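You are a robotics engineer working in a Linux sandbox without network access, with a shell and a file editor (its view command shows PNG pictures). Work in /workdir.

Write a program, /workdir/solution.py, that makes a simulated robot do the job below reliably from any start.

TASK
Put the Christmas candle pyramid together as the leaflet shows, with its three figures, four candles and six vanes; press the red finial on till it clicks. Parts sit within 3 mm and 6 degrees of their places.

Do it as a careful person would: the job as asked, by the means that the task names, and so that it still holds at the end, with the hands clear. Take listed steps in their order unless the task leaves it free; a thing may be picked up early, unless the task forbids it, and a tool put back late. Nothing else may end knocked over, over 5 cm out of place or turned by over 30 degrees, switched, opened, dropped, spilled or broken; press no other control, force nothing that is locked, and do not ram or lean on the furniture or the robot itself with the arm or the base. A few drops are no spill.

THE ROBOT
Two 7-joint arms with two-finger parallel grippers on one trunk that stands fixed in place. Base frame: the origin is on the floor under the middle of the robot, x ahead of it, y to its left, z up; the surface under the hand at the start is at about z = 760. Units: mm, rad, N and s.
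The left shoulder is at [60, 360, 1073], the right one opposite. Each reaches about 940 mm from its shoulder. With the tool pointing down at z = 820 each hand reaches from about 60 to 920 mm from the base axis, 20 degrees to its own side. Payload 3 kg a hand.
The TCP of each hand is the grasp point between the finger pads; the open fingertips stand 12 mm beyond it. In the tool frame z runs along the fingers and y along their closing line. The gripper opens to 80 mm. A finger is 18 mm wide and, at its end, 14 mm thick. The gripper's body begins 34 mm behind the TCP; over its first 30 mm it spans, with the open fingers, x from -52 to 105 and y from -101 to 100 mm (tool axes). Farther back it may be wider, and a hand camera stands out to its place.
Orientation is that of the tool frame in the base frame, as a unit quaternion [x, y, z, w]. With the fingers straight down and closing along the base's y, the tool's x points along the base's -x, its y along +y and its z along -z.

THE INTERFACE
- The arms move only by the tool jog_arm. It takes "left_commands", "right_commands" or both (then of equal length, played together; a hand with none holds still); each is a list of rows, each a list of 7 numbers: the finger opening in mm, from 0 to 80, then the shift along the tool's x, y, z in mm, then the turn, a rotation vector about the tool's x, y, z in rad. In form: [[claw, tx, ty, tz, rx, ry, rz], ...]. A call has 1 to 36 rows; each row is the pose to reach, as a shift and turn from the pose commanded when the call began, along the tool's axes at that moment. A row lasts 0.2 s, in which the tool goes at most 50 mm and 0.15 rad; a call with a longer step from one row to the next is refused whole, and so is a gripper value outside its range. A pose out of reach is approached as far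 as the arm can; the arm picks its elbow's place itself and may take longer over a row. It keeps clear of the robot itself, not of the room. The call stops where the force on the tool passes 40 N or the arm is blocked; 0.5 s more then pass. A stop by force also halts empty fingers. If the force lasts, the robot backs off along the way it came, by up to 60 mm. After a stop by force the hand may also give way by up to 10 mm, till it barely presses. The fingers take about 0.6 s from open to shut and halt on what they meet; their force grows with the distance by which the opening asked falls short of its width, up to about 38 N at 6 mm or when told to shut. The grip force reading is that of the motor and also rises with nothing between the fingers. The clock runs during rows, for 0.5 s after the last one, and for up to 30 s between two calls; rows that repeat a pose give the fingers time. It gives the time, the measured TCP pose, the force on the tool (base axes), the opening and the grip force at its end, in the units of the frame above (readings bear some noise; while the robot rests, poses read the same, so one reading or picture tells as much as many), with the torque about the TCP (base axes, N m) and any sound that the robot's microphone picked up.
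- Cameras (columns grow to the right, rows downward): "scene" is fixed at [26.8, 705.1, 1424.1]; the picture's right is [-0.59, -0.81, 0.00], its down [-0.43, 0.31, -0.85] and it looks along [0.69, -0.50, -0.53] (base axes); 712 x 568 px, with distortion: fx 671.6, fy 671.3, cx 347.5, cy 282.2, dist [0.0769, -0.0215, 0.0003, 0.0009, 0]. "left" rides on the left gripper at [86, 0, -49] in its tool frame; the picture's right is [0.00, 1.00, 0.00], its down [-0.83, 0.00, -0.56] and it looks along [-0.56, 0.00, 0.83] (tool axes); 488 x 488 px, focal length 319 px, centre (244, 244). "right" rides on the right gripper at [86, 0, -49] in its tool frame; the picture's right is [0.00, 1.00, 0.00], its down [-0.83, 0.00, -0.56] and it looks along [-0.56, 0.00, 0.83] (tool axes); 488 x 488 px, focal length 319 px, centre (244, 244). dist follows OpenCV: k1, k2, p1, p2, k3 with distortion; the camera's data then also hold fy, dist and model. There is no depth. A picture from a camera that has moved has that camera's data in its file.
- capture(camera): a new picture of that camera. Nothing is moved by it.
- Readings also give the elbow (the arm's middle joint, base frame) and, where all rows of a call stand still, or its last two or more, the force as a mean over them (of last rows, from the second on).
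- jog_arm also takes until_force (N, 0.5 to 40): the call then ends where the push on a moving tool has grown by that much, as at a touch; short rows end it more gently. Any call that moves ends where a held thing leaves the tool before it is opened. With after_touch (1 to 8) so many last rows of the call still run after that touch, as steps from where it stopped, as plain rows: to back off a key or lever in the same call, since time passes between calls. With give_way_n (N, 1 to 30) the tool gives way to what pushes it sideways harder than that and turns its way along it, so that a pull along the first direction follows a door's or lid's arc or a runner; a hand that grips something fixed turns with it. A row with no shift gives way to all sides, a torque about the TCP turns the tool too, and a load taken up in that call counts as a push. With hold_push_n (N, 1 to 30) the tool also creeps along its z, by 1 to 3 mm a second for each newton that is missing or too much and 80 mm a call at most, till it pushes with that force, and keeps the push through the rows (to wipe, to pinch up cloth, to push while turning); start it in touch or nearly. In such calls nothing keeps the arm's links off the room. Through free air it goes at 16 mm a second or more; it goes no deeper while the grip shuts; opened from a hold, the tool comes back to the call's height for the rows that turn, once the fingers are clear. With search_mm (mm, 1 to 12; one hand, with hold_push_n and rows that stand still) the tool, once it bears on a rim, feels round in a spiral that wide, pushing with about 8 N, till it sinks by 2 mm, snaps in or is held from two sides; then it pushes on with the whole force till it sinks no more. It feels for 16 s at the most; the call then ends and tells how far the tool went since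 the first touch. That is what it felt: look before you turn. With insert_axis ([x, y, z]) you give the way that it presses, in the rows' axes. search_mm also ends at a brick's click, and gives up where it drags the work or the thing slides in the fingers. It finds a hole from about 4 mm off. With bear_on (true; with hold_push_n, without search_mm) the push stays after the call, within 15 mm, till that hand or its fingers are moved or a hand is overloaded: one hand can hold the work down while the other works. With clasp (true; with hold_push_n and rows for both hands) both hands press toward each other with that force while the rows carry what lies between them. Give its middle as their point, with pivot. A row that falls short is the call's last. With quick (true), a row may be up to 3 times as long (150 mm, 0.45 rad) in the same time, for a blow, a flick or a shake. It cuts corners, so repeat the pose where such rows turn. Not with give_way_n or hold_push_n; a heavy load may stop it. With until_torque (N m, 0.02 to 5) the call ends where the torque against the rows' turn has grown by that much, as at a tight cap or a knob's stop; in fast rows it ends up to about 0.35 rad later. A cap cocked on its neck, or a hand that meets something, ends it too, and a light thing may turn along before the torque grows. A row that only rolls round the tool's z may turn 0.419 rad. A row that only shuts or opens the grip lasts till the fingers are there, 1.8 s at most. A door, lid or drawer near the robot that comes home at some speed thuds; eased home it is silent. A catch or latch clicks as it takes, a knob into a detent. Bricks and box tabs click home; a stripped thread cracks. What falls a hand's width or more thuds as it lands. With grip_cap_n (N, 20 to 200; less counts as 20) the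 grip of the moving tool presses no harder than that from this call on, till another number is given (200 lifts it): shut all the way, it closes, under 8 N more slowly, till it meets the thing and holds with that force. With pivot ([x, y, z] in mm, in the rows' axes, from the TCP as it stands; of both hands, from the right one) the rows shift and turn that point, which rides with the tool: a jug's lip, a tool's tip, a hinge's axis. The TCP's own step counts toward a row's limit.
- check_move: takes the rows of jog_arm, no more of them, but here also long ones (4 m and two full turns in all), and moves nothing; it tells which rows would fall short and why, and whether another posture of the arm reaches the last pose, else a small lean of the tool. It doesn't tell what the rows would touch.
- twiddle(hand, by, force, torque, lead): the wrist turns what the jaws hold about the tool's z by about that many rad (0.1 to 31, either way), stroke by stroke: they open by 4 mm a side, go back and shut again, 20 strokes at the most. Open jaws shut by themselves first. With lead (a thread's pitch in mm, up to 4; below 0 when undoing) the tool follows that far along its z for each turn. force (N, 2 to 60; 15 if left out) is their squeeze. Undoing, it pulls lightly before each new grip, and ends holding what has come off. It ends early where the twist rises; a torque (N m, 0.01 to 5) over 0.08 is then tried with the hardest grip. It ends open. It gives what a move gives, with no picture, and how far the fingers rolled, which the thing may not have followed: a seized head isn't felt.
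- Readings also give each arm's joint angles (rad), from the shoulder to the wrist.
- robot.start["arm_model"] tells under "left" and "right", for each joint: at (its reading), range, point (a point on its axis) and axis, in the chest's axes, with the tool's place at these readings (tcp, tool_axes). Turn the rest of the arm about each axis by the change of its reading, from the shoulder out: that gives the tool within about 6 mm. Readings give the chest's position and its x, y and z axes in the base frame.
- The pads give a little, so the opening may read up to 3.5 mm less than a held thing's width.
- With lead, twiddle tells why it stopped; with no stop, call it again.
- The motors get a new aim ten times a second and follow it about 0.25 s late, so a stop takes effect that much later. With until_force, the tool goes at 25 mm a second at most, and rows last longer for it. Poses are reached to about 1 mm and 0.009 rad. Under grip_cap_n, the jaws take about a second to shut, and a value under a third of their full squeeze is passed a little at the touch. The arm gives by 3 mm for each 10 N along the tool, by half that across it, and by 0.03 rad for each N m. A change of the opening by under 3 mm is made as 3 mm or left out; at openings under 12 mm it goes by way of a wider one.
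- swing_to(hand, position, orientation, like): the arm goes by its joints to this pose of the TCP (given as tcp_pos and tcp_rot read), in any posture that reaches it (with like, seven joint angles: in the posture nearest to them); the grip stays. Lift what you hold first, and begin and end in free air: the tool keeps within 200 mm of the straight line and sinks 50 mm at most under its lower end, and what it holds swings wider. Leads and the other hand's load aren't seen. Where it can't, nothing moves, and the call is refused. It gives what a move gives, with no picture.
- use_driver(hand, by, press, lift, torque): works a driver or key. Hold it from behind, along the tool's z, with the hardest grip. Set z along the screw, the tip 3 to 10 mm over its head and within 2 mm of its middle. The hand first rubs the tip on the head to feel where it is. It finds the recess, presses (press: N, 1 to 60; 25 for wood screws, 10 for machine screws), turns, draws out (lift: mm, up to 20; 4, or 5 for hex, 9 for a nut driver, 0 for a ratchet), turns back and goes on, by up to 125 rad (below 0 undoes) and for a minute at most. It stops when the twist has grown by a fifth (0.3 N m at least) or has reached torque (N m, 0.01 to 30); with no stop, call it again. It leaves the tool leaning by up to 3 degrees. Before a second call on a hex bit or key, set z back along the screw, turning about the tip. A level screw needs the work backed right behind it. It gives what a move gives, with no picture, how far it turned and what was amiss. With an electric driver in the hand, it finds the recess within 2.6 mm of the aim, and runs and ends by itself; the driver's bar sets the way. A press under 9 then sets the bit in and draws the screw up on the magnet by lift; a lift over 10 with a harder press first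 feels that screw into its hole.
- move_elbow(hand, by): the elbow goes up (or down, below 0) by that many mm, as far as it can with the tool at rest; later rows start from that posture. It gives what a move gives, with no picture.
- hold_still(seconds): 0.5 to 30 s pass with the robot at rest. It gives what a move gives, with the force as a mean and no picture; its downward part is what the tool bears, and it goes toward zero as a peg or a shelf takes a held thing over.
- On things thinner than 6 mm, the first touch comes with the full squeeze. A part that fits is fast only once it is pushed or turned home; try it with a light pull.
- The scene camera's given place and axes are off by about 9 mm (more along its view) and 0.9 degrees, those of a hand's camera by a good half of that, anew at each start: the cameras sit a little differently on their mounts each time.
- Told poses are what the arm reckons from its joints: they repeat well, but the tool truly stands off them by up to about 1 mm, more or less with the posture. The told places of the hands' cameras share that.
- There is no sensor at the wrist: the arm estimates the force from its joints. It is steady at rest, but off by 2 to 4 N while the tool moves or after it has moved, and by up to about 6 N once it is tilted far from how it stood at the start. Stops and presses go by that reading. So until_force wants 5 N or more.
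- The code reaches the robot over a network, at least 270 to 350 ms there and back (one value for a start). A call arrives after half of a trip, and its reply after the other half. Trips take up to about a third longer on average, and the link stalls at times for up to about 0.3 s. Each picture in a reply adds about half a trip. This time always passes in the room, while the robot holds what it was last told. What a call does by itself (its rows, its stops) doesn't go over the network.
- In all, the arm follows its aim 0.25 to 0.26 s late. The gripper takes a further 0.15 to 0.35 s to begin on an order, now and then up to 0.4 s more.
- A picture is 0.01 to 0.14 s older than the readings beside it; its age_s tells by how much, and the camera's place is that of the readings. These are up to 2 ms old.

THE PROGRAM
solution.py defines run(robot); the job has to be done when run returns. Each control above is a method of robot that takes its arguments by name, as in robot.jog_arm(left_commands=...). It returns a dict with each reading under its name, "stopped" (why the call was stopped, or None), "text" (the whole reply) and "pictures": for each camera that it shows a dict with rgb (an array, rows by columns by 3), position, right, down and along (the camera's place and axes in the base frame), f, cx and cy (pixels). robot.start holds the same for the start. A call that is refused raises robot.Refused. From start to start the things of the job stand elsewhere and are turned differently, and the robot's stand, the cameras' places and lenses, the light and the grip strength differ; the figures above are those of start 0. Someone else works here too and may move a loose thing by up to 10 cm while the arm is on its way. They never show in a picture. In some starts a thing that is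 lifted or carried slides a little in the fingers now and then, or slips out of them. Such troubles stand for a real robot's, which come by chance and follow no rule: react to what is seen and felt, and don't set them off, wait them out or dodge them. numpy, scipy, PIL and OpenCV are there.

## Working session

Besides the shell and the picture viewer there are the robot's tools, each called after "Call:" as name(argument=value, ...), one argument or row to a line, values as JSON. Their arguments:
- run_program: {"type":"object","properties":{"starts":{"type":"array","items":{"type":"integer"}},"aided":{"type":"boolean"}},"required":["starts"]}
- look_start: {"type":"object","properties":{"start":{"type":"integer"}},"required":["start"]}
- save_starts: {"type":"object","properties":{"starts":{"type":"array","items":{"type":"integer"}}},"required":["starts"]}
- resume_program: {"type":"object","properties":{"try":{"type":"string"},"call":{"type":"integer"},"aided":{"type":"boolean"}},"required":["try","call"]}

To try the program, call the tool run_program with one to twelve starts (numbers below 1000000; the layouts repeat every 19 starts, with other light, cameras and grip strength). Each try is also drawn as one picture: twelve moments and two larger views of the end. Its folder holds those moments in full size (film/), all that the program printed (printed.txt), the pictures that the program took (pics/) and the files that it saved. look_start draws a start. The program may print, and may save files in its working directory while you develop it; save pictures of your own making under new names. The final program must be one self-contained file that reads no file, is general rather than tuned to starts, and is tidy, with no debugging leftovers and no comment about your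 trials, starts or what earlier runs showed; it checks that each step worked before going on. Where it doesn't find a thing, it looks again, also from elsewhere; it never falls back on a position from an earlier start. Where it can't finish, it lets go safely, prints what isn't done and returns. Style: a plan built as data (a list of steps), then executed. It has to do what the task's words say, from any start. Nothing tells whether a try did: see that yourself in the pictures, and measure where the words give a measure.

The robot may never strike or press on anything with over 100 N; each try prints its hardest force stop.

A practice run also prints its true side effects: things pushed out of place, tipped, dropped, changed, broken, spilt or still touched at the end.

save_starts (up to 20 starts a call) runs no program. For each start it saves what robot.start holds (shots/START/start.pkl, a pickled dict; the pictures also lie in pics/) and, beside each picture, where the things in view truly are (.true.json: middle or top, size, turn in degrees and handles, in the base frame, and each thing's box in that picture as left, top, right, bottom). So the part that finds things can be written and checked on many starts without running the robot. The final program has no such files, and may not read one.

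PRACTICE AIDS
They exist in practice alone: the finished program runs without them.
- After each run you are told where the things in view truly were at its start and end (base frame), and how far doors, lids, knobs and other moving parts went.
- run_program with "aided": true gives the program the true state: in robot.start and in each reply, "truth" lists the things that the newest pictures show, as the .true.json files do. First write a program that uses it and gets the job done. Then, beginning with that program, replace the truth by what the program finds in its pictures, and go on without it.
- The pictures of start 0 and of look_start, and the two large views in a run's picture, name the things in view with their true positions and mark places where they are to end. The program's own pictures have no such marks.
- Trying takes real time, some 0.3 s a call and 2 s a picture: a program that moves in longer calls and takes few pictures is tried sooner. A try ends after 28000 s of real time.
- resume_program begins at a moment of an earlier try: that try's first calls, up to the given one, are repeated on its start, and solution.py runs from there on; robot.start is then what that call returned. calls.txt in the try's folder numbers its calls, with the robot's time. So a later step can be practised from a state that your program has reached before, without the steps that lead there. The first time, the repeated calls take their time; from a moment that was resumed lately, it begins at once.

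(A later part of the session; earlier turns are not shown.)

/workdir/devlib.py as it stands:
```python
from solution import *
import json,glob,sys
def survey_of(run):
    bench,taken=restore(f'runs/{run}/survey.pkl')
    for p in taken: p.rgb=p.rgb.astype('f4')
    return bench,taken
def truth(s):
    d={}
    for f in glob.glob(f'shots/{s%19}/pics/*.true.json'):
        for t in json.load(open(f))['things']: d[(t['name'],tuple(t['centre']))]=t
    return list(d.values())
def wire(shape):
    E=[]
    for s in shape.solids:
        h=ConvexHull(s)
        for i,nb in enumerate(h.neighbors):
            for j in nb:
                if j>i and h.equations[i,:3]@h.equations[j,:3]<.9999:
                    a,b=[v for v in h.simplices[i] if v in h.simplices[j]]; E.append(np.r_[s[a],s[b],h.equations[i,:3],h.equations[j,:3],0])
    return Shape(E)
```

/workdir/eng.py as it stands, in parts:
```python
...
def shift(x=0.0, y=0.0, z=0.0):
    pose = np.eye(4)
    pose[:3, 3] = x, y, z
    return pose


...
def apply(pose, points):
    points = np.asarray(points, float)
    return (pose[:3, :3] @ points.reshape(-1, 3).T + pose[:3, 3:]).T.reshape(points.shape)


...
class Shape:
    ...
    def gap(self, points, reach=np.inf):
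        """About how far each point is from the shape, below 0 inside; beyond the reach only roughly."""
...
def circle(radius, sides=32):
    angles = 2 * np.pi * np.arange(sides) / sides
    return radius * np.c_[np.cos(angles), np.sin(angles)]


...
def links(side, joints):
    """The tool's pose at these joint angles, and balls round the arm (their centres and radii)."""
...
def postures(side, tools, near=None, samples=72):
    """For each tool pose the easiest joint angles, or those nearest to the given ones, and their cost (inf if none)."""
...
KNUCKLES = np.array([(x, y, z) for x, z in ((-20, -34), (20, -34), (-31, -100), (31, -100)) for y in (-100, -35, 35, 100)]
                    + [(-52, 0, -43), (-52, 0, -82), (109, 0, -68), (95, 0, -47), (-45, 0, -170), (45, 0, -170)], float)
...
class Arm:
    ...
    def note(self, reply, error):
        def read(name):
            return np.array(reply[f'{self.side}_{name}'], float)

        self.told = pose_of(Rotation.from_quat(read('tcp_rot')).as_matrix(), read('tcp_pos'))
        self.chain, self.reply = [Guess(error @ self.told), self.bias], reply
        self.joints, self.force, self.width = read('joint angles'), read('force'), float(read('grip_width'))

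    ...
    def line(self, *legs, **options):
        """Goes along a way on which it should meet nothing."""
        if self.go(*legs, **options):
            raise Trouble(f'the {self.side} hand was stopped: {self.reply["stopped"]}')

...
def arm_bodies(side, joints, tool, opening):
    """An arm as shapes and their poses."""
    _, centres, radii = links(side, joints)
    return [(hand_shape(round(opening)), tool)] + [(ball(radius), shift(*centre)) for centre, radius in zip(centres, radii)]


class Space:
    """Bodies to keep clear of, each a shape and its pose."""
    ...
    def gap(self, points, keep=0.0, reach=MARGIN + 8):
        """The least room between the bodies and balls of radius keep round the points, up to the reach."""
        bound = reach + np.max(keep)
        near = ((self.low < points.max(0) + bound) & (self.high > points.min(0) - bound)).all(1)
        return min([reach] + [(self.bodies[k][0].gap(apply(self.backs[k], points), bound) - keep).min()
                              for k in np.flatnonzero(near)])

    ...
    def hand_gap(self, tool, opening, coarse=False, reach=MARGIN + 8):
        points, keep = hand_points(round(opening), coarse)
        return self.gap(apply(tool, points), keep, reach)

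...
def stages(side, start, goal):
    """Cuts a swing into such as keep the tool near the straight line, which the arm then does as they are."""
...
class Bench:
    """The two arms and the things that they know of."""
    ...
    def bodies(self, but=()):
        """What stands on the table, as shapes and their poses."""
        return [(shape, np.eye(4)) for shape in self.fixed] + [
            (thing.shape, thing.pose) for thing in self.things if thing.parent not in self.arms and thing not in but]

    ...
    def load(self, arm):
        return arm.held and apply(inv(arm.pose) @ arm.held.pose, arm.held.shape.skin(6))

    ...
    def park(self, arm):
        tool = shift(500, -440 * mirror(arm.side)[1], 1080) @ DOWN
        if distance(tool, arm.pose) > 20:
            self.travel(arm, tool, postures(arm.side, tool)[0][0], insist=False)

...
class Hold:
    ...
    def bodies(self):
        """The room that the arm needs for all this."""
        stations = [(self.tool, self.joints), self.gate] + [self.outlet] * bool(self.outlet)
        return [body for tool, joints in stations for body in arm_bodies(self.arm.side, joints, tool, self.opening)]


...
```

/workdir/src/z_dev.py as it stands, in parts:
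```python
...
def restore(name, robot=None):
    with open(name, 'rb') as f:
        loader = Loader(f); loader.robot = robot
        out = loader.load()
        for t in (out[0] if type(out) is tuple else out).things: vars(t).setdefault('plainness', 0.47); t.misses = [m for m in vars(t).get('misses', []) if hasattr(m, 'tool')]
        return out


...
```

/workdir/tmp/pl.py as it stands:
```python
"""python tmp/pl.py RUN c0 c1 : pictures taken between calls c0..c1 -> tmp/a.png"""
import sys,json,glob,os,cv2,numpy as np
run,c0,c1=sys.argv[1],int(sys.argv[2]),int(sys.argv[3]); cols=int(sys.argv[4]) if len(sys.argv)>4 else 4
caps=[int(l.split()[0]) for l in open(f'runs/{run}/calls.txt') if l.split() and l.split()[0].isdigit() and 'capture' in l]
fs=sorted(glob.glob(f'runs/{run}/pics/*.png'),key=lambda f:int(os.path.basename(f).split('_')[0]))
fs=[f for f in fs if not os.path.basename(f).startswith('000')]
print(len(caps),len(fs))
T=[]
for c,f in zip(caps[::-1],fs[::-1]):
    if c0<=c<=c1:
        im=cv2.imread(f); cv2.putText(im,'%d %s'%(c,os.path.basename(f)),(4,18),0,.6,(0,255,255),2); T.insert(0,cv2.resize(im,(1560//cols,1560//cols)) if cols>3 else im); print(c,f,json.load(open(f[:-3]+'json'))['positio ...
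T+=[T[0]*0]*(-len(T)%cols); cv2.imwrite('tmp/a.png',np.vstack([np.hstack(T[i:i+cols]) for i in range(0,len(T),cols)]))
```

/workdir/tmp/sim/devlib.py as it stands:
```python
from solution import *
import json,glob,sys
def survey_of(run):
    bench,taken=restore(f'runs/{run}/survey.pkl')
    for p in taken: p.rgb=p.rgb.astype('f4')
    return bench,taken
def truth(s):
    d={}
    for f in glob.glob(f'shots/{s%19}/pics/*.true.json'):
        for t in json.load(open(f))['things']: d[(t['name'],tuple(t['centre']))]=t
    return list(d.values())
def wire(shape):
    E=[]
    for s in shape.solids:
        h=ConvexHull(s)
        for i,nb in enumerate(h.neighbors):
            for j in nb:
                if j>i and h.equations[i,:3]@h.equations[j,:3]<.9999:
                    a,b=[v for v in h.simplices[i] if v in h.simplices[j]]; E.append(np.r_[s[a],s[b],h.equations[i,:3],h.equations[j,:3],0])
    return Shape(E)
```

```bash
cd /workdir && head -3 runs/028_start70/log.txt && cat > tmp/r70c.py <<'E'
import sys,re; sys.path.insert(0,'.')
from devlib import *
bench,T,q,gate=restore('tmp/r70.pkl'); L,R=bench.arms
q629=np.array(eval(re.findall(r'\[[^\]]*\]',open('runs/028_start70/log.txt').readlines()[1])[2]))
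T629=links('right',q629)[0]; print(q629,T629[:3,3],T629[:3,2])
via=postures('right',shift(-70)@T629,q629)[0][0]
sp=Space(arm_bodies('left',L.joints,L.pose,L.width)); room=Space(bench.bodies()[2:]); load=bench.load(R)
print(R.joints,via)
for f in np.linspace(0,1,21):
    q=R.joints+f*(via-R.joints); T,c,r=links('right',q)
    print('   %.2f'%f,T[:3,3].round(),T[:3,2].round(2),'room arm %.0f hand %.0f load %.0f'%(room.gap(c,r,200),room.hand_gap(T,2,True,200),room.gap(apply(T,load),0,200)),'cam',apply(T,(100,0,-60)).round(),'min z',apply(T,KNUCKLES)[:,2].min().round())
print(stages('right',R.joints,via))
E
python tmp/r70c.py
```

```text
 492  1234s left [773.3, 176.0, 977.1] [-0.22, 0.719, -0.646, -0.132] [-0.429, 0.86, 0.581, 1.511, 1.173, 1.161, -0.14] [-4.5, 1.5, 0.0]
 492  1234s right [589.4, 61.4, 879.5] [0.837, -0.482, -0.001, -0.259] [0.257, 0.572, 0.426, 2.054, 0.127, 0.084, -1.655] [-1.9, -3.0, 0.0]
 493  1234s pyramid base [686.0, 73.0, 777.0] None
[ 0.26  0.57  0.43  2.05  0.13  0.08 -1.66] [589.4   62.34 880.18] [ 0.25  0.44 -0.86]
[-0.21  0.59  0.44  2.04  1.22  0.44  1.51] [ 0.29  0.46  0.46  2.26  0.17 -0.03 -1.61]
   0.00 [ 664. -193.  834.] [ 0.25  0.64 -0.73] room arm 96 hand 24 load 20 cam [ 721. -193.  936.] min z 811.0
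   0.05 [ 659. -183.  833.] [ 0.23  0.62 -0.75] room arm 96 hand 36 load 17 cam [ 701. -165.  940.] min z 824.0
   0.10 [ 653. -172.  833.] [ 0.21  0.6  -0.77] room arm 96 hand 46 load 16 cam [ 678. -140.  942.] min z 833.0
   0.15 [ 647. -161.  833.] [ 0.2   0.58 -0.79] room arm 96 hand 49 load 17 cam [ 653. -119.  941.] min z 835.0
   0.20 [ 642. -150.  833.] [ 0.18  0.56 -0.81] room arm 95 hand 47 load 21 cam [ 627. -101.  937.] min z 832.0
   0.25 [ 637. -139.  834.] [ 0.17  0.53 -0.83] room arm 88 hand 43 load 27 cam [601. -88. 932.] min z 824.0
   0.30 [ 631. -128.  835.] [ 0.17  0.51 -0.84] room arm 77 hand 36 load 35 cam [575. -79. 925.] min z 818.0
   0.35 [ 626. -117.  836.] [ 0.16  0.49 -0.85] room arm 74 hand 38 load 44 cam [552. -75. 916.] min z 816.0
   0.40 [ 621. -105.  838.] [ 0.16  0.48 -0.86] room arm 73 hand 33 load 46 cam [531. -75. 907.] min z 817.0
   0.45 [615. -92. 840.] [ 0.17  0.46 -0.87] room arm 67 hand 20 load 47 cam [514. -78. 897.] min z 821.0
   0.50 [609. -80. 843.] [ 0.17  0.44 -0.88] room arm 64 hand 32 load 37 cam [502. -83. 889.] min z 824.0
   0.55 [603. -67. 846.] [ 0.18  0.43 -0.89] room arm 63 hand 53 load 29 cam [494. -90. 881.] min z 829.0
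   0.60 [596. -53. 849.] [ 0.18  0.42 -0.89] room arm 62 hand 48 load 28 cam [491. -97. 874.] min z 837.0
   0.65 [589. -40. 852.] [ 0.19  0.41 -0.89] room arm 63 hand 45 load 50 cam [ 493. -102.  870.] min z 847.0
   0.70 [582. -26. 856.] [ 0.2   0.41 -0.89] room arm 67 hand 54 load 63 cam [ 498. -106.  867.] min z 858.0
   0.75 [573. -11. 859.] [ 0.21  0.4  -0.89] room arm 72 hand 45 load 71 cam [ 506. -107.  868.] min z 858.0
   0.80 [564.   3. 863.] [ 0.22  0.41 -0.89] room arm 77 hand 29 load 76 cam [ 517. -103.  871.] min z 861.0
   0.85 [554.  18. 867.] [ 0.23  0.41 -0.88] room arm 84 hand 32 load 90 cam [529. -96. 876.] min z 867.0
   0.90 [544.  33. 871.] [ 0.24  0.42 -0.88] room arm 94 hand 39 load 106 cam [541. -83. 884.] min z 867.0
   0.95 [532.  47. 876.] [ 0.24  0.42 -0.87] room arm 104 hand 53 load 115 cam [551. -66. 895.] min z 863.0
   1.00 [519.  62. 880.] [ 0.25  0.44 -0.86] room arm 123 hand 74 load 126 cam [558. -44. 907.] min z 861.0
[array([ 0.29,  0.46,  0.46,  2.26,  0.17, -0.03, -1.61])]
```

```bash
cd /workdir
cat > tmp/x_sw.py <<'E'

import pickle
def run(robot):
    bench=Bench(robot); L,R=bench.arms; rng=np.random.default_rng(int(robot.start['left_tcp_pos'][0]*10))
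    bench.park(L); bench.park(R); rec=[]; shown=0
    lo=np.array([-0.6,-0.2,-0.4,1.2,-2.2,-0.45,-3.5]); hi=np.array([0.1,0.3,0.4,2.1,2.2,2.6,1.95])
    while len(rec)<260:
        q=rng.uniform(lo,hi)
        if rng.random()<0.7: q[5]=rng.uniform(-0.45,0.7)
        keep=rng.random(7)<0.35; q=np.where(keep,R.joints,q)
        Ts=[links('right',R.joints+f*(q-R.joints))[0] for f in np.linspace(0,1,9)]
        if min(T[2,3] for T in Ts[1:])<1060 or min(T[0,3] for T in Ts)<330 or len(stages('right',R.joints,q))>1: continue
        q0=R.joints.copy(); t0=R.reply['time']; T=Ts[-1]
        t0=robot.hold_still(seconds=0.5)['time']
        try:
            r=robot.swing_to(hand='right',position=T[:3,3].tolist(),like=q.tolist(),orientation=Rotation.from_matrix(T[:3,:3]).as_quat().tolist())
            R.note(r,np.eye(4)); rec.append((q0,q,R.joints.copy(),r['time']-t0,r['text']))
            if shown<1: print(r['text']); shown+=1
        except robot.Refused as e: rec.append((q0,q,None,0,str(e)))
    pickle.dump(rec,open('rec.pkl','wb'))
E
cat eng.py tmp/x_sw.py > solution.py
```

```text
(no output)
```

Call:
run_program(
  starts=[0,1,2],
  aided=true,
)

```text
start 0: the program ran to its end; ended at 1344 s after 522 calls; force stops 0; side effects: none; picture: runs/029_start0/film.png
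truly, at the start (base frame, mm): pyramid base middle [770.0, 120.0, 776.0], turned -90.0 degrees; pyramid turntable middle [700.0, 350.0, 785.0], turned -90.0 degrees; pyramid spindle middle [848.0, 513.0, 874.0], turned -90.0 degrees; little bear middle [791.0, 492.0, 786.0], turned -11.0 degrees; little spruce middle [571.0, 406.0, 793.0], turned -41.0 degrees; little spruce middle [711.0, 443.0, 803.0], turned -23.0 degrees; turned pillar middle [848.0, 557.0, 849.0], turned -90.0 degrees; turned pillar middle [848.0, 469.0, 849.0], turned -90.0 degrees; cross beam middle [636.0, -262.0, 776.0], turned 107.0 degrees; pyramid candle middle [848.0, 425.0, 807.0], turned -90.0 degrees; pyramid candle middle [848.0, 381.0, 807.0], turned -90.0 degrees; pyramid candle middle [848.0, 337.0, 807.0], turned -90.0 degrees; pyramid candle middle [848.0, 293.0, 807.0], turned -90.0 degrees; rotor hub middle [630.0, -90.0, 783.0], turned -82.0 degrees; rotor vane middle [814.0, -53.0, 789.0], turned -2.0 degrees; rotor vane middle [813.0, -104.0, 789.0], turned -2.0 degrees
truly, at the end (base frame, mm): pyramid base middle [770.0, 120.0, 776.0], turned -90.0 degrees; pyramid turntable middle [700.0, 350.0, 785.0], turned -90.0 degrees; pyramid spindle middle [848.0, 513.0, 874.0], turned -90.0 degrees; little bear middle [791.0, 492.0, 786.0], turned -11.0 degrees; little spruce middle [571.0, 406.0, 793.0], turned -41.0 degrees; little spruce middle [711.0, 443.0, 803.0], turned -23.0 degrees; turned pillar middle [848.0, 557.0, 849.0], turned -90.0 degrees; turned pillar middle [848.0, 469.0, 849.0], turned -90.0 degrees; cross beam middle [636.0, -262.0, 776.0], turned 107.0 degrees; pyramid candle middle [848.0, 425.0, 807.0], turned -90.0 degrees; pyramid candle middle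 [848.0, 381.0, 807.0], turned -90.0 degrees; pyramid candle middle [848.0, 337.0, 807.0], turned -90.0 degrees; pyramid candle middle [848.0, 293.0, 807.0], turned -90.0 degrees; rotor hub middle [630.0, -90.0, 783.0], turned -82.0 degrees; rotor vane middle [814.0, -53.0, 789.0], turned -2.0 degrees; rotor vane middle [813.0, -104.0, 789.0], turned -2.0 degrees
time: 11.2
left_tcp_pos: [500.2, 440.0, 1080.0]
left_tcp_rot: [0.002, 1.0, 0.001, 0.001]
left_force: [-1.5, -0.3, 1.3]
left_moment: [0.03, -0.29, -0.1]
left_grip_width: 79.9
left_grasp_force: 0.0
left_joint angles: [-0.173, -0.309, -0.005, 2.381, -0.003, 1.066, -0.18]
left_elbow: [43.0, 357.1, 1399.1]
right_tcp_pos: [528.1, -867.0, 1234.0]
right_tcp_rot: [0.605, 0.225, -0.224, 0.73]
right_force: [0.2, 1.1, -6.6]
right_moment: [-1.07, 0.12, -0.08]
right_grip_width: 79.9
right_grasp_force: 0.0
right_joint angles: [-0.387, 0.115, -0.278, 1.983, -2.114, 1.056, -3.051]
right_elbow: [158.0, -424.0, 1378.1]
chest position: [-0.1, -0.0, 1072.9]
chest axes: [[1.0, 0.0, 0.0], [0.0, 1.0, 0.0], [0.0, 0.0, 1.0]]

start 1: the program ran to its end; ended at 1287 s after 522 calls; force stops 0; side effects: none; picture: runs/029_start1/film.png
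truly, at the start (base frame, mm): pyramid base middle [770.0, -30.0, 776.0], turned -90.0 degrees; pyramid turntable middle [700.0, 200.0, 785.0], turned -90.0 degrees; pyramid spindle middle [848.0, 363.0, 874.0], turned -90.0 degrees; little bear middle [799.0, 390.0, 786.0], turned -15.0 degrees; little spruce middle [796.0, 271.0, 803.0], turned -102.0 degrees; little spruce middle [691.0, 295.0, 803.0], turned -2.0 degrees; turned pillar middle [848.0, 407.0, 849.0], turned -90.0 degrees; turned pillar middle [848.0, 319.0, 849.0], turned -90.0 degrees; cross beam middle [631.0, -423.0, 776.0], turned 90.0 degrees; pyramid candle middle [848.0, 275.0, 807.0], turned -90.0 degrees; pyramid candle middle [848.0, 231.0, 807.0], turned -90.0 degrees; pyramid candle middle [848.0, 187.0, 807.0], turned -90.0 degrees; pyramid candle middle [848.0, 143.0, 807.0], turned -90.0 degrees; rotor hub middle [673.0, -236.0, 783.0], turned -88.0 degrees; rotor vane middle [807.0, -213.0, 789.0], turned 2.0 degrees; rotor vane middle [809.0, -264.0, 789.0], turned 2.0 degrees
truly, at the end (base frame, mm): pyramid base middle [770.0, -30.0, 776.0], turned -90.0 degrees; pyramid turntable middle [700.0, 200.0, 785.0], turned -90.0 degrees; pyramid spindle middle [848.0, 363.0, 874.0], turned -90.0 degrees; little bear middle [799.0, 390.0, 786.0], turned -15.0 degrees; little spruce middle [796.0, 271.0, 803.0], turned -102.0 degrees; little spruce middle [691.0, 295.0, 803.0], turned -2.0 degrees; turned pillar middle [848.0, 407.0, 849.0], turned -90.0 degrees; turned pillar middle [848.0, 319.0, 849.0], turned -90.0 degrees; cross beam middle [631.0, -423.0, 776.0], turned 90.0 degrees; pyramid candle middle [848.0, 275.0, 807.0], turned -90.0 degrees; pyramid candle middle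 [848.0, 231.0, 807.0], turned -90.0 degrees; pyramid candle middle [848.0, 187.0, 807.0], turned -90.0 degrees; pyramid candle middle [848.0, 143.0, 807.0], turned -90.0 degrees; rotor hub middle [673.0, -236.0, 783.0], turned -88.0 degrees; rotor vane middle [807.0, -213.0, 789.0], turned 2.0 degrees; rotor vane middle [809.0, -264.0, 789.0], turned 2.0 degrees
time: 8.4
left_tcp_pos: [500.8, 439.0, 1079.9]
left_tcp_rot: [0.001, 1.0, -0.002, 0.001]
left_force: [-2.6, -0.8, -0.2]
left_moment: [0.16, 0.06, 0.02]
left_grip_width: 80.1
left_grasp_force: 0.0
left_joint angles: [-0.175, -0.307, -0.005, 2.379, 0.003, 1.068, -0.182]
left_elbow: [43.0, 357.1, 1398.9]
right_tcp_pos: [608.5, -309.3, 1646.4]
right_tcp_rot: [0.499, -0.404, 0.685, -0.343]
right_force: [3.9, -0.4, -3.2]
right_moment: [0.39, -0.13, 0.27]
right_grip_width: 80.1
right_grasp_force: 0.1
right_joint angles: [-0.215, -0.302, 0.185, 1.613, -1.14, 0.202, -0.843]
right_elbow: [47.2, -341.9, 1399.1]
chest position: [0.1, -0.1, 1073.0]
chest axes: [[1.0, 0.0, -0.0001], [0.0, 1.0, 0.0], [0.0001, 0.0, 1.0]]

start 2: the program ran to its end; ended at 1317 s after 522 calls; force stops 0; side effects: none; picture: runs/029_start2/film.png
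truly, at the start (base frame, mm): pyramid base middle [770.0, 120.0, 776.0], turned -90.0 degrees; pyramid turntable middle [700.0, 350.0, 785.0], turned -90.0 degrees; pyramid spindle middle [848.0, 513.0, 874.0], turned -90.0 degrees; little bear middle [600.0, 351.0, 776.0], turned 56.0 degrees; little spruce middle [660.0, 540.0, 803.0], turned -90.0 degrees; little spruce middle [758.0, 533.0, 803.0], turned 12.0 degrees; turned pillar middle [848.0, 557.0, 849.0], turned -90.0 degrees; turned pillar middle [848.0, 469.0, 849.0], turned -90.0 degrees; cross beam middle [645.0, -240.0, 776.0], turned -90.0 degrees; pyramid candle middle [848.0, 425.0, 807.0], turned -90.0 degrees; pyramid candle middle [848.0, 381.0, 807.0], turned -90.0 degrees; pyramid candle middle [848.0, 337.0, 807.0], turned -90.0 degrees; pyramid candle middle [848.0, 293.0, 807.0], turned -90.0 degrees; rotor hub middle [675.0, -75.0, 783.0], turned -90.0 degrees; rotor vane middle [844.0, -48.0, 779.0], turned 39.0 degrees; rotor vane middle [585.0, 58.0, 772.0], turned 86.0 degrees
truly, at the end (base frame, mm): pyramid base middle [770.0, 120.0, 776.0], turned -90.0 degrees; pyramid turntable middle [700.0, 350.0, 785.0], turned -90.0 degrees; pyramid spindle middle [848.0, 513.0, 874.0], turned -90.0 degrees; little bear middle [600.0, 351.0, 776.0], turned 56.0 degrees; little spruce middle [660.0, 540.0, 803.0], turned -90.0 degrees; little spruce middle [758.0, 533.0, 803.0], turned 12.0 degrees; turned pillar middle [848.0, 557.0, 849.0], turned -90.0 degrees; turned pillar middle [848.0, 469.0, 849.0], turned -90.0 degrees; cross beam middle [645.0, -240.0, 776.0], turned -90.0 degrees; pyramid candle middle [848.0, 425.0, 807.0], turned -90.0 degrees; pyramid candle middle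 [848.0, 381.0, 807.0], turned -90.0 degrees; pyramid candle middle [848.0, 337.0, 807.0], turned -90.0 degrees; pyramid candle middle [848.0, 293.0, 807.0], turned -90.0 degrees; rotor hub middle [675.0, -75.0, 783.0], turned -90.0 degrees; rotor vane middle [844.0, -48.0, 779.0], turned 39.0 degrees; rotor vane middle [585.0, 58.0, 772.0], turned 86.0 degrees
time: 10.3
left_tcp_pos: [500.9, 439.2, 1079.9]
left_tcp_rot: [0.0, 1.0, 0.0, 0.0]
left_force: [1.4, 0.4, 3.2]
left_moment: [0.0, 0.13, -0.06]
left_grip_width: 79.9
left_grasp_force: 0.1
left_joint angles: [-0.18, -0.305, 0.002, 2.379, 0.0, 1.07, -0.178]
left_elbow: [44.0, 356.9, 1399.0]
right_tcp_pos: [581.0, -344.4, 1067.1]
right_tcp_rot: [0.757, -0.508, 0.346, -0.222]
right_force: [0.1, -0.8, 0.3]
right_moment: [0.01, 0.15, 0.02]
right_grip_width: 79.9
right_grasp_force: 0.0
right_joint angles: [-0.344, -0.15, 0.166, 2.391, -1.951, -0.148, -0.112]
right_elbow: [96.0, -358.0, 1398.2]
chest position: [-0.1, 0.1, 1073.1]
chest axes: [[1.0, 0.0, 0.0], [0.0, 1.0, 0.0], [0.0, 0.0, 1.0]]
```

```bash
cd /workdir && cat > tmp/an_sw.py <<'E'
import sys; sys.path.insert(0,'.')
from eng import *
import pickle
np.set_printoptions(precision=2,suppress=True,linewidth=200)
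rec=sum((pickle.load(open(f'runs/029_start{s}/rec.pkl','rb')) for s in (0,1,2)),[])
print(len(rec),'refused',sum(r[2] is None for r in rec),set(r[4] for r in rec if r[2] is None))
ok=[r for r in rec if r[2] is not None]
err=np.array([np.abs(r[2]-r[1]).max() for r in ok]); print('joint err pct',np.percentile(err,[50,75,90,95,99,100]))
D=np.array([np.abs(r[2]-r[0]) for r in ok]); t=np.array([r[3] for r in ok])
import matplotlib; matplotlib.use('Agg'); import matplotlib.pyplot as P
f,a=P.subplots(1,2,figsize=(15,6)); a[0].scatter(D.max(1),t,c=D.argmax(1),s=10,cmap='tab10'); a[1].scatter(D.max(1),t,c=[min(r[0][5],r[2][5]) for r in ok],s=10); P.savefig('tmp/a.png')
E
python tmp/an_sw.py
```

```text
780 refused 3 {'it found no way there; nothing moved'}
joint err pct [0.06 0.11 0.19 0.25 0.58 2.8 ]Traceback (most recent call last):
  File "/workdir/tmp/an_sw.py", line 10, in <module>
    import matplotlib; matplotlib.use('Agg'); import matplotlib.pyplot as P
    ^^^^^^^^^^^^^^^^^
ModuleNotFoundError: No module named 'matplotlib'
```

```bash
cd /workdir && cat > tmp/plot.py <<'E'
import cv2,numpy as np
def scatter(x,y,c=None,w=760,h=560,xl='',yl=''):
    im=np.full((h,w,3),255,'u1'); x=np.array(x,float); y=np.array(y,float)
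    X=lambda v:int(50+(v-x.min())/(np.ptp(x)+1e-9)*(w-70)); Y=lambda v:int(h-35-(v-y.min())/(np.ptp(y)+1e-9)*(h-50))
    for v in np.linspace(x.min(),x.max(),7): cv2.line(im,(X(v),0),(X(v),h-30),(230,230,230)); cv2.putText(im,'%.2f'%v,(X(v)-18,h-15),0,.4,(0,0,0))
    for v in np.linspace(y.min(),y.max(),7): cv2.line(im,(45,Y(v)),(w,Y(v)),(230,230,230)); cv2.putText(im,'%.2f'%v,(2,Y(v)+4),0,.4,(0,0,0))
    c=np.zeros(len(x)) if c is None else np.array(c,float); col=cv2.applyColorMap((255*(c-c.min())/(np.ptp(c)+1e-9)).astype('u1')[:,None],cv2.COLORMAP_JET)[:,0]
    for a,b,k in zip(x,y,col): cv2.circle(im,(X(a),Y(b)),2,tuple(int(v) for v in k),-1)
    cv2.putText(im,xl+' / '+yl,(60,14),0,.5,(0,0,0)); return im
E
python - <<'E'
s=open('/workdir/tmp/an_sw.py').read(); s=s[:s.index('import matplotlib')]
s+='''
sys.path.insert(0,'tmp'); from plot import scatter
cv2.imwrite('tmp/a.png',np.hstack([scatter(D.max(1),t,D.argmax(1)),scatter(D.max(1),t,[min(r[0][5],r[2][5]) for r in ok])]))
for r in sorted(ok,key=lambda r:-np.abs(r[2]-r[1]).max())[:14]: print(r[0],r[1],r[2]-r[1],round(r[3],1))
for r in rec:
    if r[2] is None: print('refused',r[0],r[1])
'''
open('/workdir/tmp/an_sw.py','w').write(s)
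E
python tmp/an_sw.py
```

```text
780 refused 3 {'it found no way there; nothing moved'}
joint err pct [0.06 0.11 0.19 0.25 0.58 2.8 ]
[-0.07 -0.16 -0.01  1.56  0.84  1.17  1.71] [-0.11 -0.18 -0.01  1.83  0.84 -0.33 -3.36] [ 0.52 -0.09 -0.71 -0.19 -2.8   0.37  2.63] 4.8
[-0.41 -0.05 -0.36  1.63  1.82 -0.29  1.68] [-0.58 -0.05 -0.12  2.06 -0.16 -0.29  1.68] [-1.49 -0.05  1.62 -0.35  2.19  0.21 -2.06] 4.3
[-0.11 -0.17 -0.27  1.31 -2.21 -0.33 -2.37] [-0.19  0.03 -0.27  1.88 -0.3  -0.33 -1.31] [-1.61  0.28  1.74 -0.31 -1.77  0.36  1.48] 4.4
[-0.11  0.07 -0.09  1.32 -0.81  0.57 -1.69] [-0.11  0.07 -0.15  1.55  0.86 -0.42 -1.64] [-1.18  0.14  1.39 -0.09  0.13 -0.12 -0.38] 3.5
[-0.08 -0.16 -0.19  1.7   0.79  0.59 -3.33] [-0.08  0.14 -0.19  1.58  0.81 -0.25 -0.84] [-0.21  0.04  0.29 -0.21  0.68 -0.   -0.74] 3.4
[-0.39  0.03  0.2   1.33 -1.07  1.29  1.61] [-0.6   0.16 -0.18  1.33 -1.07 -0.09 -1.26] [-0.6   0.03  0.71 -0.05 -0.31  0.09  0.18] 4.7
[-0.08 -0.2   0.02  1.69 -2.02 -0.2  -2.13] [-0.08  0.17 -0.18  1.69  0.19 -0.04  0.48] [ 0.49  0.06 -0.49 -0.07  0.6   0.06 -0.49] 4.8
[ 0.05 -0.02 -0.38  1.3  -1.08  0.03 -3.26] [-0.41 -0.02  0.31  1.3   2.07  0.03 -0.03] [ 0.58  0.   -0.57 -0.01  0.02 -0.02 -0.04] 5.4
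[ 0.01  0.16  0.37  1.35  2.17  0.05 -0.32] [-0.21  0.16 -0.28  1.54 -0.57  0.05 -0.32] [-0.53  0.01  0.58 -0.04 -0.29  0.06  0.2 ] 5.1
[-0.47 -0.06 -0.24  1.32 -0.09  0.41 -2.16] [ 0.08 -0.19  0.19  1.65 -0.09 -0.13 -2.16] [ 0.21  0.01 -0.25 -0.05 -0.51  0.02  0.48] 2.2
[ 0.15  0.09  0.23  1.82 -1.63 -0.02 -3.3 ] [ 0.15  0.01 -0.39  1.7   2.02 -0.02 -0.77] [-0.46  0.    0.47 -0.   -0.02 -0.01  0.02] 6.0
[-0.32 -0.11 -0.11  1.59  1.28 -0.05  0.5 ] [-0.09  0.17  0.38  1.54  0.59 -0.45 -0.53] [-0.35  0.06  0.46 -0.04  0.12 -0.04 -0.25] 2.8
[-0.16 -0.06 -0.26  1.91  0.61  0.2   0.82] [-0.16  0.09  0.03  1.9   0.61 -0.34  0.82] [-0.37  0.02  0.42 -0.03  0.14 -0.02 -0.18] 2.1
[-0.1   0.28 -0.71  1.65  0.66 -0.25 -0.25] [-0.54  0.28  0.    1.65  0.66 -0.25 -0.67] [ 0.12 -0.01 -0.21  0.05 -0.37 -0.    0.41] 2.2
refused [-0.34 -0.04 -0.22  1.64 -2.09  0.47 -1.61] [-0.04 -0.01 -0.22  1.94 -2.09  2.31 -1.61]
refused [-0.43 -0.2  -0.37  2.   -2.15  0.67  1.73] [-0.43  0.16 -0.2   2.04 -2.15  2.36  0.86]
refused [-0.11 -0.11  0.39  2.02  2.05  0.55 -2.62] [-0.45  0.23  0.25  1.96  2.05  2.09 -2.14]
```

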